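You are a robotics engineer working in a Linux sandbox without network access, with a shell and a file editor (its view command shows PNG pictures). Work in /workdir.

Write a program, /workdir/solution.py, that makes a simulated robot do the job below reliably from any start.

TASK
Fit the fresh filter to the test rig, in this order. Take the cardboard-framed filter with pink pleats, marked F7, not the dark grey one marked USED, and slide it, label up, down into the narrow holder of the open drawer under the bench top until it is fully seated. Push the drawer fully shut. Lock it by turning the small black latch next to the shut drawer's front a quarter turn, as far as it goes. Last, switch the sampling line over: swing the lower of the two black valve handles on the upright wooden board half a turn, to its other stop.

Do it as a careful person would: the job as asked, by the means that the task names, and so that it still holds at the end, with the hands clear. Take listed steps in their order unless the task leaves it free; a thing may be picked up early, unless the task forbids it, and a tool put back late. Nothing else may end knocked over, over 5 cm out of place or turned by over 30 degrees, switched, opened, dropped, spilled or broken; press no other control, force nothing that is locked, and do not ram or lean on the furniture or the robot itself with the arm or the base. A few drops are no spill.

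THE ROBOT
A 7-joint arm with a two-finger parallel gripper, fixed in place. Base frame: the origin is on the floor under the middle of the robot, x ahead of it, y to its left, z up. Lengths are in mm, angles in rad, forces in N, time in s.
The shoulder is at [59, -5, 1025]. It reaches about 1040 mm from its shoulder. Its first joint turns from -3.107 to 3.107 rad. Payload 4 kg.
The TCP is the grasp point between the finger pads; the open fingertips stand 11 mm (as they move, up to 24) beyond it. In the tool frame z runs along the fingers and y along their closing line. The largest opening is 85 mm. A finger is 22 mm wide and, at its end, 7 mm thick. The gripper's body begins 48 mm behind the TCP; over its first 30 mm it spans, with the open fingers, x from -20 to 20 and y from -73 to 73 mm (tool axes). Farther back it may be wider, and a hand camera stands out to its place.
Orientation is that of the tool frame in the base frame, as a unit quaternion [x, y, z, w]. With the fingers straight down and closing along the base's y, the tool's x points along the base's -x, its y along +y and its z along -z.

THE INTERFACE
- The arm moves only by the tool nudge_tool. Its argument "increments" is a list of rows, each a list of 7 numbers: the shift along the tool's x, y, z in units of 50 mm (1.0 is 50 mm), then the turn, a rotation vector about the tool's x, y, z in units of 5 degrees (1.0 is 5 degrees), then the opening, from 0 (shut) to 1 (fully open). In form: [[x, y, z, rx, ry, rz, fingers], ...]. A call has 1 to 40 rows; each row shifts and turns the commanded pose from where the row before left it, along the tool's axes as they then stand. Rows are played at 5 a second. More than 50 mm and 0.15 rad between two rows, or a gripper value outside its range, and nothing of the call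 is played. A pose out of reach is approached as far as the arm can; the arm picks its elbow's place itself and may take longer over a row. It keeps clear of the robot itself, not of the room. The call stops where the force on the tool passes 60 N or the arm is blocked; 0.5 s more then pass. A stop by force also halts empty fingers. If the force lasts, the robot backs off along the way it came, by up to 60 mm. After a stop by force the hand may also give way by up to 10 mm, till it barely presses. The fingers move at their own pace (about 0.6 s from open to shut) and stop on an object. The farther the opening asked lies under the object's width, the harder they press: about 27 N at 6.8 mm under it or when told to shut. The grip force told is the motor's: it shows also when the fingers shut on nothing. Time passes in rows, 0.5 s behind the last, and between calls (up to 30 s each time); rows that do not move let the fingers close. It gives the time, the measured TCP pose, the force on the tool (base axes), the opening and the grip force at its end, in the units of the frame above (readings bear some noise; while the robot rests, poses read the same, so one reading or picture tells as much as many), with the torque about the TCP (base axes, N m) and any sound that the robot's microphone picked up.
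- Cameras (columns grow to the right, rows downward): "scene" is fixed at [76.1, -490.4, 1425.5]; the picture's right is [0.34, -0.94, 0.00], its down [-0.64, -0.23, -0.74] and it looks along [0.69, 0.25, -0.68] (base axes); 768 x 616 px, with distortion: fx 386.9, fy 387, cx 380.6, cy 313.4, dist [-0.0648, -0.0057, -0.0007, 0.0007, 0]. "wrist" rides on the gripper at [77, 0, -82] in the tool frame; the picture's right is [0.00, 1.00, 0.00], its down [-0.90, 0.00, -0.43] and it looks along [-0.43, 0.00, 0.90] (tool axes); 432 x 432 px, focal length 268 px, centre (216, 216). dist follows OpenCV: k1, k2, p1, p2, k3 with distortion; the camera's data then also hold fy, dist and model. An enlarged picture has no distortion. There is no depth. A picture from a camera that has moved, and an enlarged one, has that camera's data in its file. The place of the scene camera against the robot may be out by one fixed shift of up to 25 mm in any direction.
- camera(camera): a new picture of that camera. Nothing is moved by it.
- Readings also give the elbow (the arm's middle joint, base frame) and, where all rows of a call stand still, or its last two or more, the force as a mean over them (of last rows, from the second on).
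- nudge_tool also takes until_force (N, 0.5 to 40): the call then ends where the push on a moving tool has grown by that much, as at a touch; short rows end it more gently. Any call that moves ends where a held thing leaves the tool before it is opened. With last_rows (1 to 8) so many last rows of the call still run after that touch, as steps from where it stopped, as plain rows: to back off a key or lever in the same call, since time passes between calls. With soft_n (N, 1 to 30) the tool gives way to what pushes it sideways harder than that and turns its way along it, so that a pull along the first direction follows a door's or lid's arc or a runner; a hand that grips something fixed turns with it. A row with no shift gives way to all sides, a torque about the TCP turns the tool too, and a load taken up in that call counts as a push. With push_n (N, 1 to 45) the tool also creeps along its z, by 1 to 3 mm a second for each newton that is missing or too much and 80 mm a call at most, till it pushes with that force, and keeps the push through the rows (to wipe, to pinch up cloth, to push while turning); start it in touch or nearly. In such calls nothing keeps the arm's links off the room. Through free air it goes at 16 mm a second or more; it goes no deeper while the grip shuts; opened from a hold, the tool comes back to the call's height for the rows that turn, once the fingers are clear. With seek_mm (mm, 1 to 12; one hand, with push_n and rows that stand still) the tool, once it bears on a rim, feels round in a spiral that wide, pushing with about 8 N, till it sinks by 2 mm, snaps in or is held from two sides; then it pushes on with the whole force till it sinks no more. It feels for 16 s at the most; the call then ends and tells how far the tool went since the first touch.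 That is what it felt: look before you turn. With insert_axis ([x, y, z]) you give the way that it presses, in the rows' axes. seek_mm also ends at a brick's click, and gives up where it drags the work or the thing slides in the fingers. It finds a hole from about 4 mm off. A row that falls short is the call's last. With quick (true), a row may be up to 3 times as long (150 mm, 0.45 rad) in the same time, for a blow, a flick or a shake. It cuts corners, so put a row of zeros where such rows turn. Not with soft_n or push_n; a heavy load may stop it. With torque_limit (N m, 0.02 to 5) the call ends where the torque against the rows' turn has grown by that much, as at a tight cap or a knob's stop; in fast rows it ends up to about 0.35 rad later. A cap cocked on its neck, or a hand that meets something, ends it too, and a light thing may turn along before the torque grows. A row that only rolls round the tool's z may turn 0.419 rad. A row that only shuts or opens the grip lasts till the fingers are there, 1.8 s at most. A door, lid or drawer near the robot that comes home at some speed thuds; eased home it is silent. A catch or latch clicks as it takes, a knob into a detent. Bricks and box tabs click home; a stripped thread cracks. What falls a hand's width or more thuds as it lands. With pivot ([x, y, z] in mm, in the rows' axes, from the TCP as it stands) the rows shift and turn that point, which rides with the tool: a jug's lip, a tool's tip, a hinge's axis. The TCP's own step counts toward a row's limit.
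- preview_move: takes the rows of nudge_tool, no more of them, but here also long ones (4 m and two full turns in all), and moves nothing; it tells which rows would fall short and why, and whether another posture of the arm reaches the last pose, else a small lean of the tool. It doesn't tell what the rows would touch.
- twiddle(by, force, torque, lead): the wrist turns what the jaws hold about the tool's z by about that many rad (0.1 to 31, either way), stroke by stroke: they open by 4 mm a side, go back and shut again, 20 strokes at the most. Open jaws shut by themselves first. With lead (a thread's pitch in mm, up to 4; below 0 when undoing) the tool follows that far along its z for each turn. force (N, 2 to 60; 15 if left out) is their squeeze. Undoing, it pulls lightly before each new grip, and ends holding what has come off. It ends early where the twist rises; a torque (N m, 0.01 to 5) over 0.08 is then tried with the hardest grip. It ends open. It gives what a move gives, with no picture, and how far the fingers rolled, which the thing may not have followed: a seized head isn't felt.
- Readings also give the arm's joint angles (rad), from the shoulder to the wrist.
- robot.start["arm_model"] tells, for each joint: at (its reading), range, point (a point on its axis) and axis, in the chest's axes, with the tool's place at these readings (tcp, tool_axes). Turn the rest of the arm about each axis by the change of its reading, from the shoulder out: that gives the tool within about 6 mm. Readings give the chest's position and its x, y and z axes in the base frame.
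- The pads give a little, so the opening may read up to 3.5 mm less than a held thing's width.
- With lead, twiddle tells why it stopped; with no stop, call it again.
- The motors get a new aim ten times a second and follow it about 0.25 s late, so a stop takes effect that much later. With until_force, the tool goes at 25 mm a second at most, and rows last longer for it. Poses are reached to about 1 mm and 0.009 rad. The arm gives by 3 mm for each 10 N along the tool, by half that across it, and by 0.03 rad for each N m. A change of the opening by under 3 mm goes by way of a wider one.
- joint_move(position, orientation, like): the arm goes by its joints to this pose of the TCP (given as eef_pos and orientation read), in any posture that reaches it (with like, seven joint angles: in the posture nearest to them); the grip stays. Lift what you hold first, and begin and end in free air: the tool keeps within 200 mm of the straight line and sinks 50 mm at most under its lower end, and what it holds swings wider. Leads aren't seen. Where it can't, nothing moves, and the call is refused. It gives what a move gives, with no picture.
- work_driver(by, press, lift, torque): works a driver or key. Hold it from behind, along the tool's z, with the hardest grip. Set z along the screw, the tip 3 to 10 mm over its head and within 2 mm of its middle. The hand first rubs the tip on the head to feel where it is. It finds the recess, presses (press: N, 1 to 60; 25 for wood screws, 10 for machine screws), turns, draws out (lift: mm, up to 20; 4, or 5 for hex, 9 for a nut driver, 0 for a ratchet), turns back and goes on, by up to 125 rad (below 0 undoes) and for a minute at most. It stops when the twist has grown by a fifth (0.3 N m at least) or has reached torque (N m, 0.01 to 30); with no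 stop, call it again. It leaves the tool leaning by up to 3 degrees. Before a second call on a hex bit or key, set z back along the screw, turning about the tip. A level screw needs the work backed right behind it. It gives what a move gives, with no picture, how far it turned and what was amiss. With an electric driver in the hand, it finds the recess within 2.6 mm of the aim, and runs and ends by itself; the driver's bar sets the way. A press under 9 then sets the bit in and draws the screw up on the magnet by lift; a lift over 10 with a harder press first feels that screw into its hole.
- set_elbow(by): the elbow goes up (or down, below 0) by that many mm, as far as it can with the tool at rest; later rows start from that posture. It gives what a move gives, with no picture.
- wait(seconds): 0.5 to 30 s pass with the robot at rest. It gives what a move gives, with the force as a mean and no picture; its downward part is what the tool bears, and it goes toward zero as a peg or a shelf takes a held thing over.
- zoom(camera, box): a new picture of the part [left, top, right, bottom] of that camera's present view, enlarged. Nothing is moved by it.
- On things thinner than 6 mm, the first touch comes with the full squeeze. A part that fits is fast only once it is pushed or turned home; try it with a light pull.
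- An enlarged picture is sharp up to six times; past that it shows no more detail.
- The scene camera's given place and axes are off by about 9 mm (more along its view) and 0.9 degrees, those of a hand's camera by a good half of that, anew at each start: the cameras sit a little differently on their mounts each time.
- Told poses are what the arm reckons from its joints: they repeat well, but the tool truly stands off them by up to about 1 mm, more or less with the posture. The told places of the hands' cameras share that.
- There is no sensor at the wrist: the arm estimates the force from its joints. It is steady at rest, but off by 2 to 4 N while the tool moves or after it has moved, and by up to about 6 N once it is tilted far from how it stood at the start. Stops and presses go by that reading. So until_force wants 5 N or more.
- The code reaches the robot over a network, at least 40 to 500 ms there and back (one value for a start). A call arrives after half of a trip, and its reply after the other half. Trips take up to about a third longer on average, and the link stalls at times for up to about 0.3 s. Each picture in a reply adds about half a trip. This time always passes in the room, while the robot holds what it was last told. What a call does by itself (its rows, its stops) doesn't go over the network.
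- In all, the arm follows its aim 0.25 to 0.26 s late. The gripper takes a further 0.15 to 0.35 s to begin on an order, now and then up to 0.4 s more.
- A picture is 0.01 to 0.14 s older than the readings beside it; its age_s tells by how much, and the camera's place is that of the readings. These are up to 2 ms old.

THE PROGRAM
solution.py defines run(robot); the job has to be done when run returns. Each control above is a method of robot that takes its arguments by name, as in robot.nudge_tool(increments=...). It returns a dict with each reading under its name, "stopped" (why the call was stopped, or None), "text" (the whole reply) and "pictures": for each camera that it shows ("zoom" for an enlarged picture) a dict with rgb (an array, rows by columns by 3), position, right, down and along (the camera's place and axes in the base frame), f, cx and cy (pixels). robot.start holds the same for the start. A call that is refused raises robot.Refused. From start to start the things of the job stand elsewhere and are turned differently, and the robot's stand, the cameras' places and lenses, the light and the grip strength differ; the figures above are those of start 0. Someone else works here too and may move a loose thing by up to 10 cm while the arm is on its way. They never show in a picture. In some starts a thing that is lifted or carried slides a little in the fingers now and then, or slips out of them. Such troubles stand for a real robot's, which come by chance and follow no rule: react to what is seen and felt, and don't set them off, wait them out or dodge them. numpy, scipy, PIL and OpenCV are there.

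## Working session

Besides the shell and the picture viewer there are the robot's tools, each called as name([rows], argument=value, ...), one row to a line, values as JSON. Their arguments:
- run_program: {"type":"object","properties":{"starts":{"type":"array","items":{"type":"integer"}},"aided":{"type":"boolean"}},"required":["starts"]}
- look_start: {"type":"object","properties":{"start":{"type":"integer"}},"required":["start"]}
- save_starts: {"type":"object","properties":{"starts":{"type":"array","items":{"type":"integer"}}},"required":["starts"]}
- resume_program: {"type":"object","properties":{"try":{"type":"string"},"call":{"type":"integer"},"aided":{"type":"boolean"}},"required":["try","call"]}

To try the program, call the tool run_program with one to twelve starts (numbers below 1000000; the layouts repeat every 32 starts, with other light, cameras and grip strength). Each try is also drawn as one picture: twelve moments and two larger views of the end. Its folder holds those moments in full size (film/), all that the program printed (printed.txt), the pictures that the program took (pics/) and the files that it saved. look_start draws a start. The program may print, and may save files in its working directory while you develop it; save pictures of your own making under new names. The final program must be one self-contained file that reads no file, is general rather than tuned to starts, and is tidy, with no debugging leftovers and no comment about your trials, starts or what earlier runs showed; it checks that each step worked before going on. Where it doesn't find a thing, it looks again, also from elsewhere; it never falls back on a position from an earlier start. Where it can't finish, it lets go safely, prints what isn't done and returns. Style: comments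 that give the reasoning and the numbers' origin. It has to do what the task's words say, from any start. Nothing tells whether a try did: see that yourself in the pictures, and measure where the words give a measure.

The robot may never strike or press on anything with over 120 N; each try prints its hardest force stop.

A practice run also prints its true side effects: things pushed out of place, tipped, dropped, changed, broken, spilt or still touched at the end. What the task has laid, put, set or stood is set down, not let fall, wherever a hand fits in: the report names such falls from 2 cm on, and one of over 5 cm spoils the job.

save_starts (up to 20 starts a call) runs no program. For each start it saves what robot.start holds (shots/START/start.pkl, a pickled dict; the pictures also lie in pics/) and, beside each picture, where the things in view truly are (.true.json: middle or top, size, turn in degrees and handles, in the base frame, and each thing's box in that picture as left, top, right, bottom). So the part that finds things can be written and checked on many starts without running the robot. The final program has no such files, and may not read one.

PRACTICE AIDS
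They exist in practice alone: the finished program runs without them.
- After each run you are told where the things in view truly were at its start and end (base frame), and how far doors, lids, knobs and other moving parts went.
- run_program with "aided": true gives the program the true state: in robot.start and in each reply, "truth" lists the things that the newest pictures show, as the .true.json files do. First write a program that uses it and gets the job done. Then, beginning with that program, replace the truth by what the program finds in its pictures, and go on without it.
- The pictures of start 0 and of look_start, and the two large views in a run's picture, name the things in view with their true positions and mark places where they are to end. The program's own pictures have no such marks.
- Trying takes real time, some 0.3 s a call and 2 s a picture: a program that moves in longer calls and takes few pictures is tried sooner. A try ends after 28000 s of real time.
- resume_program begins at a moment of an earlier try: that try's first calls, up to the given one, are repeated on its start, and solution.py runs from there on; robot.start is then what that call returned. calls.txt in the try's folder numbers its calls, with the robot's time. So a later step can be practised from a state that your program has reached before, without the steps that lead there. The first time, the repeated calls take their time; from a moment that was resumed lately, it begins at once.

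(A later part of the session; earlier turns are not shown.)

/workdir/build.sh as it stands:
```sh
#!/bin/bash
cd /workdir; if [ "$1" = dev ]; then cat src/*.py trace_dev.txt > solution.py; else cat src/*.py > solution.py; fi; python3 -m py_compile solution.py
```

```bash
cd /workdir; cat mkinj.py; cat inject_dev.txt; cat trace_dev.txt; ./build.sh dev && python3 mkinj.py back=36 drop=44 early=37; tail -5 solution.py; ls runs
```

```text
import json,sys,glob,pickle
M={}
for a in sys.argv[1:]:
    k,s=a.split('='); 
    T=json.load(open(glob.glob('shots/%d/**/*scene*.true.json'%(int(s)%32),recursive=True)[0]))
    T=T if isinstance(T,list) else next(v for v in T.values() if isinstance(v,list))
    M[k]=next(t for t in T if t['name']=='fine filter')['centre']
print(M); open('solution.py','a').write(open('inject_dev.txt').read()%repr(M))

# ---- development only: injected faults, chosen by where the filter stands
_MODES = %s
_M = {}
def _mode(j):
    if 'm' not in _M:
        c = np.array(next(t for t in j.arm.robot.start['truth'] if t['name'] == 'fine filter')['centre'])
        _M['m'] = min(_MODES, key=lambda k: np.linalg.norm(c - _MODES[k])); L('MODE', _M['m'])
    return _M['m']
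def _once(key, n=1):
    _M[key] = _M.get(key, 0) + 1
    return _M[key] <= n
_carry, _note, _lower = Job.carry, Job.note_filters, Job.lower
def carry(j, *p, **k):
    a = j.arm
    if _mode(j) == 'drop' and _once('drop'):
        a.move(*(T @ inv(j.held) for T in p), **k); a.fingers(60); a.move(shifted(a.tool, 70 * Z)); a.fingers(0)
        if not j.measure_hold(): raise Mishap('injected drop')
    if _mode(j) == 'back' and k.get('step') == 20 and _once('back'):
        _carry(j, *p, **k); raise Mishap('injected')
    if _mode(j) == 'rim' and _M.get('lower', 0) < 6 and k.get('step') == 10 and p[0][2, 3] < 850:
        pass
    _carry(j, *p, **k)
def lower(j, by):
    if _mode(j) == 'rim' and j.arm.tool[2, 3] < 900 and _once('lower', 6): j.arm.move(shifted(j.arm.tool, 9 * Y))
    _lower(j, by)
def note(j, view):
    at = _note(j, view)
    near = at is not None and np.linalg.norm((j.arm.tool - at)[:3, 3])
    if at is not None and _mode(j) == 'early' and near > 200 and 'seen' not in _M: return shifted(at, (70, 20, 0))
    if at is not None and _mode(j) == 'late' and near > 105 and 'seen' not in _M: return shifted(at, (20, -15, 0))
    if at is not None or j.arm.grip < 80: _M['seen'] = 1
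    return at
Job.carry, Job.note_filters, Job.lower = carry, note, lower

# ---- development only: records and a log
import pickle, traceback, time
np.set_printoptions(precision=1, suppress=True, linewidth=250)
_log = open('log.txt', 'w', buffering=1)
def L(*a): print(*a, file=_log)
def P(T): return None if T is None else '%s r%s' % (T[:3, 3], np.degrees(rotvec(T)))
class Rec:
    def __init__(s, robot):
        s.robot = robot; s.start = robot.start; s.Refused = robot.Refused; s.f = open('rec.pkl', 'wb'); pickle.dump(('start', {}, robot.start), s.f); s.n = 0; s.truth = {}
    def __getattr__(s, n):
        def call(**k):
            try: r = getattr(s.robot, n)(**k)
            except s.Refused as e: L('REFUSED', n, e); raise
            s.n += 1; pickle.dump((n, k, r), s.f); s.f.flush(); a = _J[0].arm
            if 'eef_pos' in r and n not in ('camera', 'zoom'):
                L('  #%d' % s.n, n[:5], len(k.get('increments', '')), 't%.0f' % r['time_s'], apply(inv(a.rig), r['eef_pos']), 'F', a.rig[:3, :3].T @ r['contact_force'], 'op', r['opening'], r.get('heard') or '', (r['stopped'] or '')[:70])
            else: L('  #%d' % s.n, n)
            s.truth = {t['name']: t for t in r.get('truth') or []}
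            return r
        return call
_J = []
def wrap(owner, name, say):
    f = owner[name] if isinstance(owner, dict) else getattr(owner, name)
    def g(*a, **k):
        r = f(*a, **k); L(name, say(r, *a)); return r
    if isinstance(owner, dict): owner[name] = g
    else: setattr(owner, name, g)
def TF(a):
    F = a.robot.truth.get('fine filter')
    return F and (inv(a.rig) @ pose(F['centre'], Z * np.radians(F['yaw'] + 90)))
def tf(a): return 'TRUE %s tilt %s' % (P(TF(a)), a.robot.truth['fine filter'].get('tilt')) if 'fine filter' in a.robot.truth else ''
wrap(globals(), 'rig_from_afar', lambda r, *a: (P(r[0]), r[2] * [1, 100]))
wrap(globals(), 'rig_from_near', lambda r, *a: (P(r[0]), r[2] * [1, 100]))
wrap(Eyes, 'learn', lambda r, e, *a: (P(e.arm.rig), P(small(e.x))))
wrap(Eyes, 'labels', lambda r, e, *a: '%s %s' % ({k: P(v) for k, v in r.items()}, tf(e.arm)))
wrap(Eyes, 'in_hand', lambda r, e, v, edges, tool, last: 'None' if r is None else 'moved %s at %s %s' % (P(inv(last) @ r), P(tool @ r), tf(e.arm)))
wrap(Eyes, 'turn_of', lambda r, *a: r and round(np.degrees(r), 1))
wrap(globals(), 'proud', lambda r, *a: round(r, 1))
_tinit = Trouble.__init__
Trouble.__init__ = lambda s, *a: (L('TROUBLE', *a), _tinit(s, *a))[1]
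_refine = Eyes.refine
def refine(e, view, parts, at, *a):
    r = _refine(e, view, parts, at, *a); L('      refine', P(inv(at) @ r[0]), round(r[1], 2)) if a[0] is not level else None; e.share = r[1]; return r
Eyes.refine = refine
wrap(Arm, 'go', lambda r, a, w, *x: 'cpu%.0f %d ways; %s q %s' % (time.process_time(), len(w), r and 'cost %.1f %s' % (r[0], P(r[2]) if len(r) > 2 else ''), np.round(a.q, 2).tolist()))
_init = Job.__init__
def init(j, robot): _J.append(j); _init(j, robot)
Job.__init__ = init
_run = run
def run(robot):
    try: _run(Rec(robot))
    except Exception as e: L(traceback.format_exc()); print('EXC', repr(e)[:200])
{'back': [460.0, 638.0, 950.0], 'drop': [283.0, 708.0, 950.0], 'early': [625.0, 279.0, 950.0]}
    if at is not None and _mode(j) == 'early' and near > 200 and 'seen' not in _M: return shifted(at, (70, 20, 0))
    if at is not None and _mode(j) == 'late' and near > 105 and 'seen' not in _M: return shifted(at, (20, -15, 0))
    if at is not None or j.arm.grip < 80: _M['seen'] = 1
    return at
Job.carry, Job.note_filters, Job.lower = carry, note, lower
002_start1
004_start0
005_start0
006_start12
006_start2
006_start9
007_start0
008_start1
008_start12
008_start17
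008_start21
008_start22
008_start29
008_start4
008_start8
009_start1
009_start2
009_start3
010_start1
010_start17
010_start2
010_start22
010_start29
010_start4
011_start10
011_start11
011_start12
011_start13
011_start14
011_start17
011_start29
011_start5
011_start6
011_start7
011_start8
011_start9
012_start10
012_start15
012_start16
012_start18
012_start19
012_start20
012_start21
012_start23
013_start24
013_start25
013_start26
013_start27
013_start28
013_start30
013_start31
014_start36
014_start37
014_start38
014_start39
014_start44
015_start42
015_start61
015_start70
```

run_program(starts=[36,44,37], aided=true)

```text
start 36: the program ran to its end; ended at 261 s after 97 calls; force stops 0; side effects: none; picture: runs/016_start36/film.png
truly, at the start (base frame, mm): fine filter middle [460.0, 638.0, 950.0], turned 95.0 degrees; holder in the filter drawer top [500.0, 365.0, 695.0], turned 0.0 degrees; filter drawer middle [499.0, 267.0, 717.0], slid to 390.0 (shut 0.0, open 390.0); drawer latch middle [566.0, 471.0, 755.0], turned to 90.0 degrees (shut 0.0, open 90.0); lower sample valve middle [288.0, 653.0, 972.0], turned to -90.0 degrees (shut -90.0, open 90.0); upstream pressure tube middle [4.0, 718.0, 1090.0]; upper pressure valve middle [271.0, 652.0, 1089.0], turned to 90.0 degrees (shut -90.0, open 90.0); upstream sample tube middle [85.0, 748.0, 1074.0]; upstream clamp knob middle [40.0, 758.0, 1006.0], turned to 0.0 degrees (shut 0.0, open 180.0); upstream probe carriage middle [-13.0, 770.0, 993.0], slid to -0.0 (shut -20.0, open 40.0); valve board middle [274.0, 699.0, 1018.0], turned 0.0 degrees; board earth lead middle [96.0, 752.0, 913.0]
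truly, at the end (base frame, mm): filter drawer middle [499.0, 657.0, 717.0], slid to -0.0 (shut 0.0, open 390.0); drawer latch middle [561.0, 471.0, 750.0], turned to -0.0 degrees (shut 0.0, open 90.0); lower sample valve middle [268.0, 653.0, 972.0], turned to 90.0 degrees (shut -90.0, open 90.0); upper pressure valve middle [271.0, 653.0, 1089.0], turned to 90.0 degrees (shut -90.0, open 90.0); valve board middle [274.0, 699.0, 1018.0], turned 0.0 degrees; upstream sample tube middle [86.0, 749.0, 1074.0]; downstream earth lead middle [408.0, 768.0, 995.0]; downstream pressure tube middle [530.0, 722.0, 1098.0]; upstream pressure tube middle [4.0, 719.0, 1090.0]; upstream clamp knob middle [40.0, 758.0, 1006.0], turned to 0.0 degrees (shut 0.0, open 180.0); board earth lead middle [96.0, 753.0, 912.0]; downstream sample tube middle [579.0, 719.0, 1041.0]; valve earth lead middle [132.0, 872.0, 1000.0]; upstream probe carriage middle [-13.0, 770.0, 993.0], slid to -0.0 (shut -20.0, open 40.0); downstream earth clip middle [583.0, 786.0, 995.0], turned 0.0 degrees; upstream probe stand middle [-57.0, 788.0, 1025.0], turned 0.0 degrees
truly, parts that move: filter drawer slides from 0 (shut) to 390 (open) mm: 390 at the start, -0 to 390 on the way, -0 at the end; drawer latch turns from 0 (shut) to 90 (open) degrees: 90 at the start, -0 to 90 on the way, -0 at the end; lower sample valve turns from -90 (shut) to 90 (open) degrees: -90 at the start, -90 to 90 on the way, 90 at the end; upper pressure valve turns from -90 (shut) to 90 (open) degrees: 90 at the start, 90 to 90 on the way, 90 at the end; upstream clamp knob turns from 0 (shut) to 180 (open) degrees: 0 at the start, 0 to 0 on the way, 0 at the end; upstream probe carriage slides from -20 (shut) to 40 (open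) mm: -0 at the start, -0 to -0 on the way, -0 at the end; downstream clamp knob turns from 0 (shut) to 180 (open) degrees: 0 at the start, 0 to 0 on the way, 0 at the end; downstream probe carriage slides from -20 (shut) to 40 (open) mm: -0 at the start, -0 to -0 on the way, -0 at the end
The filter is seated, the drawer shut and locked, and the valve switched.

start 44: the program ran to its end; ended at 242 s after 81 calls; force stops 0; side effects: none; picture: runs/016_start44/film.png
truly, at the start (base frame, mm): fine filter middle [283.0, 708.0, 950.0], turned 105.0 degrees; holder in the filter drawer top [400.0, 465.0, 695.0], turned 0.0 degrees; filter drawer middle [399.0, 367.0, 717.0], slid to 390.0 (shut 0.0, open 390.0); drawer latch middle [466.0, 571.0, 755.0], turned to 90.0 degrees (shut 0.0, open 90.0); lower sample valve middle [188.0, 753.0, 972.0], turned to -90.0 degrees (shut -90.0, open 90.0); upper pressure valve middle [171.0, 752.0, 1089.0], turned to 90.0 degrees (shut -90.0, open 90.0)
truly, at the end (base frame, mm): filter drawer middle [399.0, 757.0, 717.0], slid to -0.0 (shut 0.0, open 390.0); lower sample valve middle [168.0, 753.0, 972.0], turned to 90.0 degrees (shut -90.0, open 90.0); upper pressure valve middle [171.0, 753.0, 1089.0], turned to 90.0 degrees (shut -90.0, open 90.0); valve board middle [174.0, 799.0, 1018.0], turned 0.0 degrees; board earth clip middle [90.0, 805.0, 946.0], turned 0.0 degrees; upstream sample tube middle [-14.0, 849.0, 1074.0]; downstream earth lead middle [308.0, 868.0, 995.0]; clogged filter middle [444.0, 670.0, 950.0], turned 0.0 degrees; downstream pressure tube middle [430.0, 823.0, 1099.0]; upstream pressure tube middle [-96.0, 819.0, 1090.0]; upstream clamp knob middle [-60.0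, 858.0, 1006.0], turned to 0.0 degrees (shut 0.0, open 180.0); board earth lead middle [-4.0, 853.0, 913.0]; downstream sample tube middle [479.0, 819.0, 1041.0]; valve earth lead middle [32.0, 972.0, 1000.0]; upstream probe carriage middle [-113.0, 870.0, 993.0], slid to -0.0 (shut -20.0, open 40.0); downstream earth clip middle [483.0, 886.0, 995.0], turned 0.0 degrees
truly, parts that move: filter drawer slides from 0 (shut) to 390 (open) mm: 390 at the start, -0 to 390 on the way, -0 at the end; drawer latch turns from 0 (shut) to 90 (open) degrees: 90 at the start, -0 to 90 on the way, -0 at the end; lower sample valve turns from -90 (shut) to 90 (open) degrees: -90 at the start, -90 to 90 on the way, 90 at the end; upper pressure valve turns from -90 (shut) to 90 (open) degrees: 90 at the start, 90 to 90 on the way, 90 at the end; downstream probe carriage slides from -20 (shut) to 40 (open) mm: -0 at the start, -0 to -0 on the way, -0 at the end; downstream clamp knob turns from 0 (shut) to 180 (open) degrees: 0 at the start, 0 to 0 on the way, 0 at the end; upstream clamp knob turns from 0 (shut) to 180 (open) degrees: 0 at the start, 0 to 0 on the way, 0 at the end; upstream probe carriage slides from -20 (shut) to 40 (open) mm: -0 at the start, -0 to -0 on the way, -0 at the end
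The filter is seated, the drawer shut and locked, and the valve switched.

start 37: the program ran to its end; ended at 184 s after 70 calls; force stops 0; side effects: none; picture: runs/016_start37/film.png
truly, at the start (base frame, mm): fine filter middle [625.0, 279.0, 950.0], turned 66.0 degrees; holder in the filter drawer top [682.0, -25.0, 695.0], turned -45.0 degrees; filter drawer middle [612.0, -93.0, 717.0], slid to 390.0 (shut 0.0, open 390.0); drawer latch middle [804.0, 4.0, 755.0], turned to 90.0 degrees (shut 0.0, open 90.0); lower sample valve middle [736.0, 329.0, 972.0], turned to -90.0 degrees (shut -90.0, open 90.0); upper pressure valve middle [724.0, 340.0, 1089.0], turned to 90.0 degrees (shut -90.0, open 90.0); clogged filter middle [814.0, 134.0, 950.0], turned -45.0 degrees
truly, at the end (base frame, mm): filter drawer middle [888.0, 183.0, 717.0], slid to -0.0 (shut 0.0, open 390.0); drawer latch middle [801.0, 7.0, 750.0], turned to -0.0 degrees (shut 0.0, open 90.0); lower sample valve middle [721.0, 342.0, 972.0], turned to 90.0 degrees (shut -90.0, open 90.0); upper pressure valve middle [723.0, 340.0, 1089.0], turned to 90.0 degrees (shut -90.0, open 90.0); valve board middle [758.0, 370.0, 1018.0], turned -45.0 degrees; clogged filter middle [814.0, 134.0, 950.0], turned -45.0 degrees; downstream earth lead middle [902.0, 324.0, 996.0]; upstream sample tube middle [660.0, 539.0, 1074.0]; downstream pressure tube middle [956.0, 207.0, 1098.0]; upstream pressure tube middle [581.0, 576.0, 1090.0]; board earth lead middle [670.0, 535.0, 913.0]; upstream clamp knob middle [635.0, 579.0, 1006.0], turned to 0.0 degrees (shut 0.0, open 180.0); downstream sample tube middle [988.0, 169.0, 1041.0]; upstream probe carriage middle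 [606.0, 624.0, 993.0], slid to -0.0 (shut -20.0, open 40.0); valve earth lead middle [780.0, 593.0, 1000.0]; downstream earth clip middle [1039.0, 214.0, 995.0], turned -45.0 degrees
truly, parts that move: filter drawer slides from 0 (shut) to 390 (open) mm: 390 at the start, -0 to 390 on the way, -0 at the end; drawer latch turns from 0 (shut) to 90 (open) degrees: 90 at the start, -0 to 90 on the way, -0 at the end; lower sample valve turns from -90 (shut) to 90 (open) degrees: -90 at the start, -90 to 90 on the way, 90 at the end; upper pressure valve turns from -90 (shut) to 90 (open) degrees: 90 at the start, 90 to 90 on the way, 90 at the end; upstream clamp knob turns from 0 (shut) to 180 (open) degrees: 0 at the start, 0 to 0 on the way, 0 at the end; upstream probe carriage slides from -20 (shut) to 40 (open) mm: -0 at the start, -0 to -0 on the way, -0 at the end; downstream probe carriage slides from -20 (shut) to 40 (open) mm: -0 at the start, -0 to -0 on the way, -0 at the end; downstream clamp knob turns from 0 (shut) to 180 (open) degrees: 0 at the start, 0 to 0 on the way, 0 at the end
The filter is seated, the drawer shut and locked, and the valve switched.
```

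```bash
cd /workdir; grep -h "TROUBLE\|MODE\|proud" runs/016_*/log.txt; ./build.sh; tail -3 solution.py; grep -c "_log\|truth" solution.py; md5sum solution.py; cp solution.py final_v1.py.txt
```

```text
MODE back
TROUBLE injected
proud 0.7
proud 1.6
MODE early
proud 0.3
proud 2.8
MODE drop
TROUBLE injected drop
proud 0.2
proud -0.2
            return
        del steps[name]
    print("The filter is seated, the drawer shut and locked, and the valve switched.")
0
49782efe347e6c677e761e23e81dfc10  solution.py
```

run_program(starts=[1000,1003,1006,1009,1012,1015,1018,1021,1024,1027,1030,1033])

```text
start 1000: the program ran to its end; ended at 205 s after 72 calls; force stops 0; side effects: none; picture: runs/017_start1000/film.png
truly, at the start (base frame, mm): fine filter middle [465.0, 617.0, 950.0], turned 114.0 degrees; holder in the filter drawer top [400.0, 365.0, 695.0], turned 0.0 degrees; filter drawer middle [399.0, 267.0, 717.0], slid to 390.0 (shut 0.0, open 390.0); drawer latch middle [466.0, 471.0, 755.0], turned to 90.0 degrees (shut 0.0, open 90.0); lower sample valve middle [188.0, 653.0, 972.0], turned to -90.0 degrees (shut -90.0, open 90.0)
truly, at the end (base frame, mm): filter drawer middle [399.0, 657.0, 717.0], slid to -0.0 (shut 0.0, open 390.0); drawer latch middle [461.0, 471.0, 750.0], turned to -0.0 degrees (shut 0.0, open 90.0); lower sample valve middle [168.0, 652.0, 972.0], turned to 90.0 degrees (shut -90.0, open 90.0); upper pressure valve middle [170.0, 652.0, 1089.0], turned to 90.0 degrees (shut -90.0, open 90.0); valve board middle [174.0, 698.0, 1018.0], turned -1.0 degrees; upstream sample tube middle [-15.0, 748.0, 1074.0]; downstream earth lead middle [308.0, 767.0, 995.0]; downstream pressure tube middle [430.0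, 721.0, 1098.0]; upstream pressure tube middle [-97.0, 719.0, 1090.0]; upstream clamp knob middle [-60.0, 758.0, 1006.0], turned to 0.0 degrees (shut 0.0, open 180.0); downstream sample tube middle [479.0, 718.0, 1041.0]; board earth lead middle [-4.0, 752.0, 913.0]; upstream probe carriage middle [-113.0, 770.0, 993.0], slid to -0.0 (shut -20.0, open 40.0); downstream earth clip middle [483.0, 786.0, 995.0], turned 0.0 degrees; upstream probe stand middle [-157.0, 788.0, 1025.0], turned 0.0 degrees; port cap middle [283.0, 936.0, 990.0], turned 0.0 degrees
truly, parts that move: filter drawer slides from 0 (shut) to 390 (open) mm: 390 at the start, -0 to 390 on the way, -0 at the end; drawer latch turns from 0 (shut) to 90 (open) degrees: 90 at the start, -0 to 90 on the way, -0 at the end; lower sample valve turns from -90 (shut) to 90 (open) degrees: -90 at the start, -90 to 90 on the way, 90 at the end; upper pressure valve turns from -90 (shut) to 90 (open) degrees: 90 at the start, 90 to 90 on the way, 90 at the end; downstream clamp knob turns from 0 (shut) to 180 (open) degrees: 0 at the start, 0 to 0 on the way, 0 at the end; downstream probe carriage slides from -20 (shut) to 40 (open) mm: -0 at the start, -0 to -0 on the way, -0 at the end; upstream clamp knob turns from 0 (shut) to 180 (open) degrees: 0 at the start, 0 to 0 on the way, 0 at the end; upstream probe carriage slides from -20 (shut) to 40 (open) mm: -0 at the start, -0 to -0 on the way, -0 at the end
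The filter is seated, the drawer shut and locked, and the valve switched.

start 1003: the program ran to its end; ended at 181 s after 66 calls; force stops 0; side effects: none; picture: runs/017_start1003/film.png
truly, at the start (base frame, mm): fine filter middle [641.0, 54.0, 950.0], turned 177.0 degrees; holder in the filter drawer top [612.0, -166.0, 695.0], turned -45.0 degrees; filter drawer middle [541.0, -234.0, 717.0], slid to 390.0 (shut 0.0, open 390.0); drawer latch middle [733.0, -137.0, 755.0], turned to 90.0 degrees (shut 0.0, open 90.0); lower sample valve middle [665.0, 188.0, 972.0], turned to -90.0 degrees (shut -90.0, open 90.0)
truly, at the end (base frame, mm): filter drawer middle [817.0, 41.0, 717.0], slid to -0.0 (shut 0.0, open 390.0); drawer latch middle [730.0, -134.0, 750.0], turned to -0.0 degrees (shut 0.0, open 90.0); lower sample valve middle [650.0, 204.0, 972.0], turned to 90.0 degrees (shut -90.0, open 90.0); upper pressure valve middle [651.0, 202.0, 1089.0], turned to 90.0 degrees (shut -90.0, open 90.0); valve board middle [687.0, 231.0, 1018.0], turned -46.0 degrees; upstream sample tube middle [590.0, 400.0, 1074.0]; clogged filter middle [776.0, -41.0, 950.0], turned -45.0 degrees; downstream earth lead middle [831.0, 183.0, 996.0]; downstream pressure tube middle [884.0, 66.0, 1098.0]; diluter tube middle [776.0, 314.0, 1004.0]; upstream pressure tube middle [511.0, 437.0, 1090.0]; upstream clamp knob middle [564.0, 438.0, 1006.0], turned to 0.0 degrees (shut 0.0, open 180.0); board earth lead middle [600.0, 394.0, 911.0]; downstream sample tube middle [916.0, 28.0, 1041.0]; upstream probe carriage middle [535.0, 483.0, 993.0], slid to -0.0 (shut -20.0, open 40.0); valve earth lead middle [710.0, 453.0, 1000.0]
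truly, parts that move: filter drawer slides from 0 (shut) to 390 (open) mm: 390 at the start, -0 to 390 on the way, -0 at the end; drawer latch turns from 0 (shut) to 90 (open) degrees: 90 at the start, -0 to 90 on the way, -0 at the end; lower sample valve turns from -90 (shut) to 90 (open) degrees: -90 at the start, -90 to 90 on the way, 90 at the end; upper pressure valve turns from -90 (shut) to 90 (open) degrees: 90 at the start, 90 to 90 on the way, 90 at the end; downstream probe carriage slides from -20 (shut) to 40 (open) mm: -0 at the start, -0 to -0 on the way, -0 at the end; downstream clamp knob turns from 0 (shut) to 180 (open) degrees: 0 at the start, 0 to 0 on the way, 0 at the end; upstream clamp knob turns from 0 (shut) to 180 (open) degrees: 0 at the start, 0 to 0 on the way, 0 at the end; upstream probe carriage slides from -20 (shut) to 40 (open) mm: -0 at the start, -0 to -0 on the way, -0 at the end
The filter is seated, the drawer shut and locked, and the valve switched.

start 1006: the program ran to its end; ended at 175 s after 72 calls; force stops 0; side effects: none; picture: runs/017_start1006/film.png
truly, at the start (base frame, mm): fine filter middle [801.0, -295.0, 950.0], turned -144.0 degrees; holder in the filter drawer top [565.0, -200.0, 695.0], turned -90.0 degrees; filter drawer middle [467.0, -199.0, 717.0], slid to 390.0 (shut 0.0, open 390.0); drawer latch middle [671.0, -266.0, 755.0], turned to 90.0 degrees (shut 0.0, open 90.0); lower sample valve middle [853.0, 12.0, 972.0], turned to -90.0 degrees (shut -90.0, open 90.0)
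truly, at the end (base frame, mm): filter drawer middle [857.0, -199.0, 717.0], slid to -0.0 (shut 0.0, open 390.0); drawer latch middle [671.0, -261.0, 750.0], turned to -0.0 degrees (shut 0.0, open 90.0); lower sample valve middle [854.0, 33.0, 972.0], turned to 90.0 degrees (shut -90.0, open 90.0); upper pressure valve middle [853.0, 30.0, 1089.0], turned to 90.0 degrees (shut -90.0, open 90.0); valve board middle [900.0, 26.0, 1018.0], turned -91.0 degrees; upstream sample tube middle [950.0, 215.0, 1074.0]; downstream earth lead middle [968.0, -108.0, 995.0]; downstream pressure tube middle [922.0, -230.0, 1099.0]; diluter tube middle [1021.0, 22.0, 1004.0]; upstream pressure tube middle [920.0, 296.0, 1090.0]; upstream clamp knob middle [958.0, 260.0, 1006.0], turned to 0.0 degrees (shut 0.0, open 180.0); board earth lead middle [953.0, 204.0, 912.0]; downstream sample tube middle [918.0, -279.0, 1041.0]; upstream probe carriage middle [970.0, 313.0, 993.0], slid to -0.0 (shut -20.0, open 40.0); valve earth lead middle [1072.0, 168.0, 1000.0]; downstream earth clip middle [986.0, -283.0, 995.0], turned -90.0 degrees
truly, parts that move: filter drawer slides from 0 (shut) to 390 (open) mm: 390 at the start, -0 to 390 on the way, -0 at the end; drawer latch turns from 0 (shut) to 90 (open) degrees: 90 at the start, -0 to 90 on the way, -0 at the end; lower sample valve turns from -90 (shut) to 90 (open) degrees: -90 at the start, -90 to 90 on the way, 90 at the end; upper pressure valve turns from -90 (shut) to 90 (open) degrees: 90 at the start, 90 to 90 on the way, 90 at the end; downstream clamp knob turns from 0 (shut) to 180 (open) degrees: 0 at the start, 0 to 0 on the way, 0 at the end; downstream probe carriage slides from -20 (shut) to 40 (open) mm: -0 at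 the start, -0 to -0 on the way, -0 at the end; upstream clamp knob turns from 0 (shut) to 180 (open) degrees: 0 at the start, 0 to 0 on the way, 0 at the end; upstream probe carriage slides from -20 (shut) to 40 (open) mm: -0 at the start, -0 to -0 on the way, -0 at the end
The filter is seated, the drawer shut and locked, and the valve switched.

start 1009: the program ran to its end; ended at 175 s after 69 calls; force stops 0; side effects: none; picture: runs/017_start1009/film.png
truly, at the start (base frame, mm): fine filter middle [536.0, 225.0, 950.0], turned -144.0 degrees; holder in the filter drawer top [541.0, -95.0, 695.0], turned -45.0 degrees; filter drawer middle [471.0, -164.0, 717.0], slid to 390.0 (shut 0.0, open 390.0); drawer latch middle [663.0, -67.0, 755.0], turned to 90.0 degrees (shut 0.0, open 90.0); lower sample valve middle [594.0, 258.0, 972.0], turned to -90.0 degrees (shut -90.0, open 90.0); upper pressure valve middle [582.0, 270.0, 1089.0], turned to 90.0 degrees (shut -90.0, open 90.0); clogged filter middle [705.0, 31.0, 950.0], turned -45.0 degrees; valve board middle [617.0, 301.0, 1018.0], turned -45.0 degrees
truly, at the end (base frame, mm): filter drawer middle [746.0, 112.0, 717.0], slid to -0.0 (shut 0.0, open 390.0); drawer latch middle [659.0, -63.0, 750.0], turned to 0.0 degrees (shut 0.0, open 90.0); lower sample valve middle [578.0, 272.0, 972.0], turned to 90.0 degrees (shut -90.0, open 90.0); upper pressure valve middle [580.0, 270.0, 1089.0], turned to 90.0 degrees (shut -90.0, open 90.0); valve board middle [615.0, 299.0, 1018.0], turned -46.0 degrees; upstream sample tube middle [519.0, 469.0, 1074.0]; downstream earth lead middle [759.0, 253.0, 996.0]; downstream pressure tube middle [813.0, 135.0, 1098.0];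 clogged filter middle [705.0, 31.0, 950.0], turned -45.0 degrees; upstream pressure tube middle [440.0, 506.0, 1090.0]; upstream clamp knob middle [493.0, 508.0, 1006.0], turned to 0.0 degrees (shut 0.0, open 180.0); downstream sample tube middle [845.0, 98.0, 1042.0]; board earth lead middle [529.0, 464.0, 912.0]; valve earth lead middle [639.0, 522.0, 1000.0]; upstream probe carriage middle [464.0, 553.0, 993.0], slid to -0.0 (shut -20.0, open 40.0); front blue clip middle [742.0, 495.0, 1031.0], turned -45.0 degrees
truly, parts that move: filter drawer slides from 0 (shut) to 390 (open) mm: 390 at the start, -0 to 390 on the way, -0 at the end; drawer latch turns from 0 (shut) to 90 (open) degrees: 90 at the start, -0 to 90 on the way, 0 at the end; lower sample valve turns from -90 (shut) to 90 (open) degrees: -90 at the start, -90 to 90 on the way, 90 at the end; upper pressure valve turns from -90 (shut) to 90 (open) degrees: 90 at the start, 90 to 90 on the way, 90 at the end; upstream clamp knob turns from 0 (shut) to 180 (open) degrees: 0 at the start, 0 to 0 on the way, 0 at the end; upstream probe carriage slides from -20 (shut) to 40 (open) mm: -0 at the start, -0 to -0 on the way, -0 at the end; downstream probe carriage slides from -20 (shut) to 40 (open) mm: -0 at the start, -0 to -0 on the way, -0 at the end; downstream clamp knob turns from 0 (shut) to 180 (open) degrees: 0 at the start, 0 to 0 on the way, 0 at the end
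The filter is seated, the drawer shut and locked, and the valve switched.

start 1012: the program ran to its end; ended at 176 s after 67 calls; force stops 0; side effects: none; picture: runs/017_start1012/film.png
truly, at the start (base frame, mm): fine filter middle [558.0, -176.0, 950.0], turned 130.0 degrees; holder in the filter drawer top [365.0, -450.0, 695.0], turned -90.0 degrees; filter drawer middle [267.0, -449.0, 717.0], slid to 390.0 (shut 0.0, open 390.0); drawer latch middle [471.0, -516.0, 755.0], turned to 90.0 degrees (shut 0.0, open 90.0); lower sample valve middle [653.0, -238.0, 972.0], turned to -90.0 degrees (shut -90.0, open 90.0); upper pressure valve middle [652.0, -221.0, 1089.0], turned to 90.0 degrees (shut -90.0, open 90.0); valve board middle [699.0, -224.0, 1018.0], turned -90.0 degrees; board earth clip middle [704.0, -139.0, 946.0], turned -90.0 degrees; upstream sample tube middle [748.0, -36.0, 1074.0]; upstream pressure tube middle [718.0, 46.0, 1090.0]; upstream clamp knob middle [758.0, 10.0, 1006.0], turned to 0.0 degrees (shut 0.0, open 180.0); clogged filter middle [570.0, -431.0, 950.0], turned -90.0 degrees; board earth lead middle [752.0, -46.0, 913.0]; upstream probe carriage middle [770.0, 63.0, 993.0], slid to -0.0 (shut -20.0, open 40.0); diluter tube middle [820.0, -228.0, 1004.0]; upstream probe stand middle [788.0, 107.0, 1025.0], turned -90.0 degrees
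truly, at the end (base frame, mm): filter drawer middle [657.0, -449.0, 717.0], slid to -0.0 (shut 0.0, open 390.0); drawer latch middle [471.0, -511.0, 750.0], turned to -0.0 degrees (shut 0.0, open 90.0); lower sample valve middle [653.0, -217.0, 972.0], turned to 90.0 degrees (shut -90.0, open 90.0); upper pressure valve middle [652.0, -220.0, 1089.0], turned to 90.0 degrees (shut -90.0, open 90.0); valve board middle [698.0, -224.0, 1018.0], turned -91.0 degrees; clogged filter middle [570.0, -431.0, 950.0], turned -90.0 degrees; board earth clip middle [705.0, -139.0, 946.0], turned -91.0 degrees; downstream earth lead middle [767.0, -358.0, 995.0]; upstream sample tube middle [749.0, -36.0, 1074.0]; downstream pressure tube middle [721.0, -480.0, 1098.0]; diluter tube middle [820.0, -228.0, 1004.0]; upstream pressure tube middle [719.0, 46.0, 1090.0]; upstream clamp knob middle [758.0, 10.0, 1006.0], turned to 0.0 degrees (shut 0.0, open 180.0); board earth lead middle [753.0, -46.0, 912.0]; downstream sample tube middle [718.0, -529.0, 1041.0]; upstream probe carriage middle [770.0, 63.0, 993.0], slid to -0.0 (shut -20.0, open 40.0)
truly, parts that move: filter drawer slides from 0 (shut) to 390 (open) mm: 390 at the start, -0 to 390 on the way, -0 at the end; drawer latch turns from 0 (shut) to 90 (open) degrees: 90 at the start, -0 to 90 on the way, -0 at the end; lower sample valve turns from -90 (shut) to 90 (open) degrees: -90 at the start, -90 to 90 on the way, 90 at the end; upper pressure valve turns from -90 (shut) to 90 (open) degrees: 90 at the start, 90 to 90 on the way, 90 at the end; upstream clamp knob turns from 0 (shut) to 180 (open) degrees: 0 at the start, 0 to 0 on the way, 0 at the end; upstream probe carriage slides from -20 (shut) to 40 (open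) mm: -0 at the start, -0 to -0 on the way, -0 at the end; downstream probe carriage slides from -20 (shut) to 40 (open) mm: -0 at the start, -0 to -0 on the way, -0 at the end; downstream clamp knob turns from 0 (shut) to 180 (open) degrees: 0 at the start, 0 to 0 on the way, 0 at the end
The filter is seated, the drawer shut and locked, and the valve switched.

start 1015: the program ran to its end; ended at 178 s after 69 calls; force stops 0; side effects: none; picture: runs/017_start1015/film.png
truly, at the start (base frame, mm): fine filter middle [488.0, 560.0, 950.0], turned 55.0 degrees; holder in the filter drawer top [541.0, 188.0, 695.0], turned -45.0 degrees; filter drawer middle [470.0, 119.0, 717.0], slid to 390.0 (shut 0.0, open 390.0); drawer latch middle [663.0, 216.0, 755.0], turned to 90.0 degrees (shut 0.0, open 90.0); lower sample valve middle [594.0, 541.0, 972.0], turned to -90.0 degrees (shut -90.0, open 90.0); upper pressure valve middle [582.0, 553.0, 1089.0], turned to 90.0 degrees (shut -90.0, open 90.0)
truly, at the end (base frame, mm): filter drawer middle [746.0, 395.0, 717.0], slid to -0.0 (shut 0.0, open 390.0); drawer latch middle [659.0, 220.0, 750.0], turned to 0.0 degrees (shut 0.0, open 90.0); lower sample valve middle [580.0, 554.0, 972.0], turned to 89.8 degrees (shut -90.0, open 90.0); upper pressure valve middle [582.0, 551.0, 1089.0], turned to 90.0 degrees (shut -90.0, open 90.0); valve board middle [617.0, 582.0, 1018.0], turned -45.0 degrees; upstream sample tube middle [519.0, 751.0, 1074.0]; downstream earth lead middle [761.0, 537.0, 995.0]; downstream pressure tube middle [815.0, 418.0, 1098.0]; clogged filter middle [729.0, 289.0, 950.0], turned -45.0 degrees; upstream pressure tube middle [440.0, 788.0, 1090.0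]; upstream clamp knob middle [493.0, 791.0, 1006.0], turned to 0.0 degrees (shut 0.0, open 180.0); board earth lead middle [529.0, 747.0, 914.0]; downstream sample tube middle [847.0, 381.0, 1041.0]; valve earth lead middle [639.0, 805.0, 1000.0]; upstream probe carriage middle [464.0, 836.0, 993.0], slid to -0.0 (shut -20.0, open 40.0); downstream earth clip middle [897.0, 426.0, 995.0], turned -45.0 degrees
truly, parts that move: filter drawer slides from 0 (shut) to 390 (open) mm: 390 at the start, -0 to 390 on the way, -0 at the end; drawer latch turns from 0 (shut) to 90 (open) degrees: 90 at the start, 0 to 90 on the way, 0 at the end; lower sample valve turns from -90 (shut) to 90 (open) degrees: -90 at the start, -90 to 89.8 on the way, 89.8 at the end; upper pressure valve turns from -90 (shut) to 90 (open) degrees: 90 at the start, 90 to 90 on the way, 90 at the end; upstream clamp knob turns from 0 (shut) to 180 (open) degrees: 0 at the start, 0 to 0 on the way, 0 at the end; upstream probe carriage slides from -20 (shut) to 40 (open) mm: -0 at the start, -0 to -0 on the way, -0 at the end; downstream probe carriage slides from -20 (shut) to 40 (open) mm: -0 at the start, -0 to -0 on the way, -0 at the end; downstream clamp knob turns from 0 (shut) to 180 (open) degrees: 0 at the start, 0 to 0 on the way, 0 at the end
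The filter is seated, the drawer shut and locked, and the valve switched.

start 1018: the program ran to its end; ended at 194 s after 69 calls; force stops 0; side effects: none; picture: runs/017_start1018/film.png
truly, at the start (base frame, mm): fine filter middle [685.0, 390.0, 950.0], turned -128.0 degrees; holder in the filter drawer top [541.0, 188.0, 695.0], turned -45.0 degrees; filter drawer middle [470.0, 119.0, 717.0], slid to 390.0 (shut 0.0, open 390.0); drawer latch middle [663.0, 216.0, 755.0], turned to 90.0 degrees (shut 0.0, open 90.0); lower sample valve middle [594.0, 541.0, 972.0], turned to -90.0 degrees (shut -90.0, open 90.0); upper pressure valve middle [582.0, 553.0, 1089.0], turned to 90.0 degrees (shut -90.0, open 90.0)
truly, at the end (base frame, mm): filter drawer middle [746.0, 395.0, 717.0], slid to -0.0 (shut 0.0, open 390.0); lower sample valve middle [579.0, 556.0, 972.0], turned to 90.0 degrees (shut -90.0, open 90.0); upper pressure valve middle [581.0, 554.0, 1089.0], turned to 90.0 degrees (shut -90.0, open 90.0); valve board middle [616.0, 584.0, 1018.0], turned -46.0 degrees; upstream sample tube middle [519.0, 752.0, 1074.0]; downstream earth lead middle [760.0, 537.0, 995.0]; downstream pressure tube middle [814.0, 419.0, 1098.0]; upstream pressure tube middle [440.0, 789.0, 1090.0]; upstream clamp knob middle [493.0, 791.0, 1006.0], turned to 0.0 degrees (shut 0.0, open 180.0); board earth lead middle [529.0, 747.0, 912.0]; downstream sample tube middle [846.0, 382.0, 1041.0]; valve earth lead middle [639.0, 806.0, 1000.0]; upstream probe carriage middle [464.0, 836.0, 993.0], slid to -0.0 (shut -20.0, open 40.0); downstream earth clip middle [897.0, 426.0, 995.0], turned -45.0 degrees; upstream probe stand middle [446.0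, 881.0, 1025.0], turned -45.0 degrees
truly, parts that move: filter drawer slides from 0 (shut) to 390 (open) mm: 390 at the start, -0 to 390 on the way, -0 at the end; drawer latch turns from 0 (shut) to 90 (open) degrees: 90 at the start, -0 to 90 on the way, -0 at the end; lower sample valve turns from -90 (shut) to 90 (open) degrees: -90 at the start, -90 to 90 on the way, 90 at the end; upper pressure valve turns from -90 (shut) to 90 (open) degrees: 90 at the start, 90 to 90 on the way, 90 at the end; downstream clamp knob turns from 0 (shut) to 180 (open) degrees: 0 at the start, 0 to 0 on the way, 0 at the end; downstream probe carriage slides from -20 (shut) to 40 (open) mm: -0 at the start, -0 to -0 on the way, -0 at the end; upstream clamp knob turns from 0 (shut) to 180 (open) degrees: 0 at the start, 0 to 0 on the way, 0 at the end; upstream probe carriage slides from -20 (shut) to 40 (open) mm: -0 at the start, -0 to -0 on the way, -0 at the end
The filter is seated, the drawer shut and locked, and the valve switched.

start 1021: the program ran to its end; ended at 195 s after 71 calls; force stops 0; side effects: none; picture: runs/017_start1021/film.png
truly, at the start (base frame, mm): fine filter middle [590.0, 546.0, 950.0], turned 24.0 degrees; holder in the filter drawer top [541.0, 258.0, 695.0], turned -45.0 degrees; filter drawer middle [470.0, 190.0, 717.0], slid to 390.0 (shut 0.0, open 390.0); drawer latch middle [663.0, 287.0, 755.0], turned to 90.0 degrees (shut 0.0, open 90.0); lower sample valve middle [594.0, 612.0, 972.0], turned to -90.0 degrees (shut -90.0, open 90.0); upper pressure valve middle [582.0, 623.0, 1089.0], turned to 90.0 degrees (shut -90.0, open 90.0)
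truly, at the end (base frame, mm): drawer latch middle [659.0, 290.0, 750.0], turned to 0.0 degrees (shut 0.0, open 90.0); lower sample valve middle [581.0, 626.0, 972.0], turned to 90.0 degrees (shut -90.0, open 90.0); upper pressure valve middle [582.0, 624.0, 1089.0], turned to 90.0 degrees (shut -90.0, open 90.0); valve board middle [617.0, 654.0, 1018.0], turned -45.0 degrees; board earth clip middle [561.0, 718.0, 946.0], turned -45.0 degrees; upstream sample tube middle [519.0, 822.0, 1074.0]; downstream earth lead middle [761.0, 608.0, 995.0]; downstream pressure tube middle [815.0, 489.0, 1099.0]; diluter tube middle [706.0, 737.0, 1004.0]; upstream pressure tube middle [440.0, 859.0, 1090.0]; upstream clamp knob middle [493.0, 862.0, 1006.0], turned to 0.0 degrees (shut 0.0, open 180.0); board earth lead middle [529.0, 818.0, 913.0]; downstream sample tube middle [847.0, 452.0, 1041.0]; clogged filter middle [789.0, 300.0, 950.0], turned -45.0 degrees; upstream probe carriage middle [464.0, 907.0, 993.0], slid to -0.0 (shut -20.0, open 40.0); valve earth lead middle [639.0, 877.0, 1000.0]
truly, parts that move: filter drawer slides from 0 (shut) to 390 (open) mm: 390 at the start, -0 to 390 on the way, -0 at the end; drawer latch turns from 0 (shut) to 90 (open) degrees: 90 at the start, -0 to 90 on the way, 0 at the end; lower sample valve turns from -90 (shut) to 90 (open) degrees: -90 at the start, -90 to 90 on the way, 90 at the end; upper pressure valve turns from -90 (shut) to 90 (open) degrees: 90 at the start, 90 to 90 on the way, 90 at the end; downstream clamp knob turns from 0 (shut) to 180 (open) degrees: 0 at the start, 0 to 0 on the way, 0 at the end; downstream probe carriage slides from -20 (shut) to 40 (open) mm: -0 at the start, -0 to -0 on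 the way, -0 at the end; upstream clamp knob turns from 0 (shut) to 180 (open) degrees: 0 at the start, 0 to 0 on the way, 0 at the end; upstream probe carriage slides from -20 (shut) to 40 (open) mm: -0 at the start, -0 to -0 on the way, -0 at the end
The filter is seated, the drawer shut and locked, and the valve switched.

start 1024: the program ran to its end; ended at 206 s after 80 calls; force stops 0; side effects: none; picture: runs/017_start1024/film.png
truly, at the start (base frame, mm): fine filter middle [692.0, 302.0, 950.0], turned -12.0 degrees; holder in the filter drawer top [612.0, 117.0, 695.0], turned -45.0 degrees; filter drawer middle [541.0, 48.0, 717.0], slid to 390.0 (shut 0.0, open 390.0); drawer latch middle [733.0, 145.0, 755.0], turned to 90.0 degrees (shut 0.0, open 90.0); lower sample valve middle [665.0, 471.0, 972.0], turned to -90.0 degrees (shut -90.0, open 90.0)
truly, at the end (base frame, mm): filter drawer middle [817.0, 324.0, 717.0], slid to -0.0 (shut 0.0, open 390.0); drawer latch middle [730.0, 149.0, 750.0], turned to -0.0 degrees (shut 0.0, open 90.0); lower sample valve middle [651.0, 484.0, 972.0], turned to 90.0 degrees (shut -90.0, open 90.0); upper pressure valve middle [653.0, 482.0, 1089.0], turned to 90.0 degrees (shut -90.0, open 90.0); valve board middle [688.0, 512.0, 1018.0], turned -45.0 degrees; upstream sample tube middle [590.0, 681.0, 1074.0]; downstream earth lead middle [831.0, 467.0, 995.0]; downstream pressure tube middle [886.0, 348.0, 1099.0]; upstream pressure tube middle [511.0, 718.0, 1090.0]; board earth lead middle [600.0, 676.0, 913.0]; downstream sample tube middle [918.0, 311.0, 1041.0]; valve earth lead middle [710.0, 735.0, 1000.0]; upstream probe carriage middle [535.0, 766.0, 993.0],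 slid to -0.0 (shut -20.0, open 40.0); downstream earth clip middle [968.0, 356.0, 995.0], turned -45.0 degrees; upstream probe stand middle [517.0, 810.0, 1025.0], turned -45.0 degrees
truly, parts that move: filter drawer slides from 0 (shut) to 390 (open) mm: 390 at the start, -0 to 390 on the way, -0 at the end; drawer latch turns from 0 (shut) to 90 (open) degrees: 90 at the start, -0 to 90 on the way, -0 at the end; lower sample valve turns from -90 (shut) to 90 (open) degrees: -90 at the start, -90 to 90 on the way, 90 at the end; upper pressure valve turns from -90 (shut) to 90 (open) degrees: 90 at the start, 90 to 90 on the way, 90 at the end; downstream clamp knob turns from 0 (shut) to 180 (open) degrees: 0 at the start, 0 to 0 on the way, 0 at the end; downstream probe carriage slides from -20 (shut) to 40 (open) mm: -0 at the start, -0 to -0 on the way, -0 at the end; upstream clamp knob turns from 0 (shut) to 180 (open) degrees: 0 at the start, 0 to 0 on the way, 0 at the end; upstream probe carriage slides from -20 (shut) to 40 (open) mm: -0 at the start, -0 to -0 on the way, -0 at the end
The filter is seated, the drawer shut and locked, and the valve switched.

start 1027: the program ran to its end; ended at 171 s after 66 calls; force stops 0; side effects: none; picture: runs/017_start1027/film.png
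truly, at the start (base frame, mm): fine filter middle [277.0, 681.0, 950.0], turned -11.0 degrees; holder in the filter drawer top [400.0, 465.0, 695.0], turned 0.0 degrees; filter drawer middle [399.0, 367.0, 717.0], slid to 390.0 (shut 0.0, open 390.0); drawer latch middle [466.0, 571.0, 755.0], turned to 90.0 degrees (shut 0.0, open 90.0); lower sample valve middle [188.0, 753.0, 972.0], turned to -90.0 degrees (shut -90.0, open 90.0); upper pressure valve middle [171.0, 752.0, 1089.0], turned to 90.0 degrees (shut -90.0, open 90.0)
truly, at the end (base frame, mm): filter drawer middle [399.0, 757.0, 717.0], slid to -0.0 (shut 0.0, open 390.0); drawer latch middle [461.0, 571.0, 750.0], turned to 0.0 degrees (shut 0.0, open 90.0); lower sample valve middle [169.0, 752.0, 972.0], turned to 90.0 degrees (shut -90.0, open 90.0); upper pressure valve middle [172.0, 752.0, 1089.0], turned to 90.0 degrees (shut -90.0, open 90.0); valve board middle [175.0, 798.0, 1018.0], turned 0.0 degrees; upstream sample tube middle [-14.0, 848.0, 1074.0]; downstream earth lead middle [308.0, 868.0, 995.0]; downstream pressure tube middle [430.0, 822.0, 1099.0]; upstream pressure tube middle [-96.0, 818.0, 1090.0]; upstream clamp knob middle [-60.0, 858.0, 1006.0], turned to 0.0 degrees (shut 0.0, open 180.0); board earth lead middle [-4.0, 852.0, 913.0]; downstream sample tube middle [480.0, 819.0, 1041.0]; valve earth lead middle [32.0, 972.0, 1000.0]; upstream probe carriage middle [-113.0, 870.0, 993.0], slid to -0.0 (shut -20.0, open 40.0); downstream earth clip middle [483.0, 886.0, 995.0], turned 0.0 degrees; upstream probe stand middle [-157.0, 888.0, 1025.0], turned 0.0 degrees
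truly, parts that move: filter drawer slides from 0 (shut) to 390 (open) mm: 390 at the start, -0 to 390 on the way, -0 at the end; drawer latch turns from 0 (shut) to 90 (open) degrees: 90 at the start, -0 to 90 on the way, 0 at the end; lower sample valve turns from -90 (shut) to 90 (open) degrees: -90 at the start, -90 to 90 on the way, 90 at the end; upper pressure valve turns from -90 (shut) to 90 (open) degrees: 90 at the start, 90 to 90 on the way, 90 at the end; downstream probe carriage slides from -20 (shut) to 40 (open) mm: -0 at the start, -0 to -0 on the way, -0 at the end; upstream clamp knob turns from 0 (shut) to 180 (open) degrees: 0 at the start, 0 to 0 on the way, 0 at the end; downstream clamp knob turns from 0 (shut) to 180 (open) degrees: 0 at the start, 0 to 0 on the way, 0 at the end; upstream probe carriage slides from -20 (shut) to 40 (open) mm: -0 at the start, -0 to -0 on the way, -0 at the end
The filter is seated, the drawer shut and locked, and the valve switched.

start 1030: the program ran to its end; ended at 185 s after 67 calls; force stops 0; side effects: none; picture: runs/017_start1030/film.png
truly, at the start (base frame, mm): fine filter middle [517.0, 386.0, 950.0], turned 95.0 degrees; holder in the filter drawer top [650.0, 215.0, 695.0], turned 0.0 degrees; filter drawer middle [649.0, 117.0, 717.0], slid to 390.0 (shut 0.0, open 390.0); drawer latch middle [716.0, 321.0, 755.0], turned to 90.0 degrees (shut 0.0, open 90.0); lower sample valve middle [438.0, 503.0, 972.0], turned to -90.0 degrees (shut -90.0, open 90.0); upstream pressure tube middle [154.0, 568.0, 1090.0]; upstream sample tube middle [235.0, 598.0, 1074.0]; upper pressure valve middle [421.0, 502.0, 1089.0], turned to 90.0 degrees (shut -90.0, open 90.0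); upstream clamp knob middle [190.0, 608.0, 1006.0], turned to 0.0 degrees (shut 0.0, open 180.0); board earth clip middle [339.0, 554.0, 946.0], turned 0.0 degrees; upstream probe carriage middle [137.0, 620.0, 993.0], slid to -0.0 (shut -20.0, open 40.0); upstream earth clip middle [63.0, 627.0, 997.0], turned 0.0 degrees; board earth lead middle [246.0, 602.0, 913.0]; valve board middle [424.0, 549.0, 1018.0], turned 0.0 degrees; upstream probe stand middle [93.0, 638.0, 1025.0], turned 0.0 degrees; valve earth lead middle [282.0, 722.0, 1000.0]
truly, at the end (base frame, mm): filter drawer middle [649.0, 507.0, 717.0], slid to -0.0 (shut 0.0, open 390.0); drawer latch middle [711.0, 321.0, 750.0], turned to -0.0 degrees (shut 0.0, open 90.0); lower sample valve middle [417.0, 502.0, 972.0], turned to 89.9 degrees (shut -90.0, open 90.0); upper pressure valve middle [420.0, 501.0, 1089.0], turned to 90.0 degrees (shut -90.0, open 90.0); valve board middle [423.0, 548.0, 1018.0], turned -1.0 degrees; board earth clip middle [339.0, 554.0, 946.0], turned -1.0 degrees; upstream sample tube middle [235.0, 599.0, 1074.0]; downstream earth lead middle [558.0, 616.0, 996.0]; downstream pressure tube middle [679.0, 571.0, 1098.0]; upstream pressure tube middle [153.0, 569.0, 1090.0]; clogged filter middle [758.0, 420.0, 950.0], turned 0.0 degrees; upstream clamp knob middle [190.0, 608.0, 1006.0], turned to 0.0 degrees (shut 0.0, open 180.0); board earth lead middle [246.0, 602.0, 912.0]; downstream sample tube middle [729.0, 567.0, 1041.0]; upstream probe carriage middle [137.0, 620.0, 993.0], slid to -0.0 (shut -20.0, open 40.0); valve earth lead middle [282.0, 721.0, 1000.0]
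truly, parts that move: filter drawer slides from 0 (shut) to 390 (open) mm: 390 at the start, -0 to 390 on the way, -0 at the end; drawer latch turns from 0 (shut) to 90 (open) degrees: 90 at the start, -0 to 90 on the way, -0 at the end; lower sample valve turns from -90 (shut) to 90 (open) degrees: -90 at the start, -90 to 89.9 on the way, 89.9 at the end; upper pressure valve turns from -90 (shut) to 90 (open) degrees: 90 at the start, 90 to 90 on the way, 90 at the end; upstream clamp knob turns from 0 (shut) to 180 (open) degrees: 0 at the start, 0 to 0 on the way, 0 at the end; upstream probe carriage slides from -20 (shut) to 40 (open) mm: -0 at the start, -0 to -0 on the way, -0 at the end; downstream probe carriage slides from -20 (shut) to 40 (open) mm: -0 at the start, -0 to -0 on the way, -0 at the end; downstream clamp knob turns from 0 (shut) to 180 (open) degrees: 0 at the start, 0 to 0 on the way, 0 at the end
The filter is seated, the drawer shut and locked, and the valve switched.

start 1033: the program ran to its end; ended at 182 s after 71 calls; force stops 0; side effects: none; picture: runs/017_start1033/film.png
truly, at the start (base frame, mm): fine filter middle [793.0, 260.0, 950.0], turned -45.0 degrees; holder in the filter drawer top [612.0, 117.0, 695.0], turned -45.0 degrees; filter drawer middle [541.0, 48.0, 717.0], slid to 390.0 (shut 0.0, open 390.0); drawer latch middle [733.0, 145.0, 755.0], turned to 90.0 degrees (shut 0.0, open 90.0); lower sample valve middle [665.0, 470.0, 972.0], turned to -90.0 degrees (shut -90.0, open 90.0)
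truly, at the end (base frame, mm): filter drawer middle [817.0, 324.0, 717.0], slid to -0.0 (shut 0.0, open 390.0); drawer latch middle [730.0, 149.0, 750.0], turned to 0.0 degrees (shut 0.0, open 90.0); lower sample valve middle [652.0, 482.0, 972.0], turned to 89.8 degrees (shut -90.0, open 90.0); upper pressure valve middle [654.0, 480.0, 1089.0], turned to 90.0 degrees (shut -90.0, open 90.0); valve board middle [689.0, 510.0, 1018.0], turned -46.0 degrees; board earth clip middle [634.0, 574.0, 946.0], turned -46.0 degrees; upstream sample tube middle [591.0, 680.0, 1073.0]; downstream earth lead middle [832.0, 466.0, 995.0]; downstream pressure tube middle [886.0, 345.0, 1098.0]; diluter tube middle [777.0, 595.0, 1003.0]; upstream pressure tube middle [513.0, 716.0, 1090.0]; upstream clamp knob middle [564.0, 720.0, 1006.0], turned to -0.0 degrees (shut 0.0, open 180.0); board earth lead middle [602.0, 676.0, 915.0]; downstream sample tube middle [918.0, 309.0, 1042.0]; valve earth lead middle [711.0, 733.0, 1000.0]; upstream probe carriage middle [535.0, 765.0, 993.0], slid to -0.0 (shut -20.0, open 40.0)
truly, parts that move: filter drawer slides from 0 (shut) to 390 (open) mm: 390 at the start, -0 to 390 on the way, -0 at the end; drawer latch turns from 0 (shut) to 90 (open) degrees: 90 at the start, 0 to 90 on the way, 0 at the end; lower sample valve turns from -90 (shut) to 90 (open) degrees: -90 at the start, -90 to 89.8 on the way, 89.8 at the end; upper pressure valve turns from -90 (shut) to 90 (open) degrees: 90 at the start, 90 to 90 on the way, 90 at the end; downstream clamp knob turns from 0 (shut) to 180 (open) degrees: 0 at the start, 0 to 0 on the way, 0 at the end; downstream probe carriage slides from -20 (shut) to 40 (open) mm: -0 at the start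, -0 to -0 on the way, -0 at the end; upstream clamp knob turns from 0 (shut) to 180 (open) degrees: 0 at the start, 0 to 0 on the way, -0 at the end; efficiency key slides from 0 (shut) to 2 (open) mm: -0 at the start, -0 to -0 on the way, -0 at the end
The filter is seated, the drawer shut and locked, and the valve switched.
```

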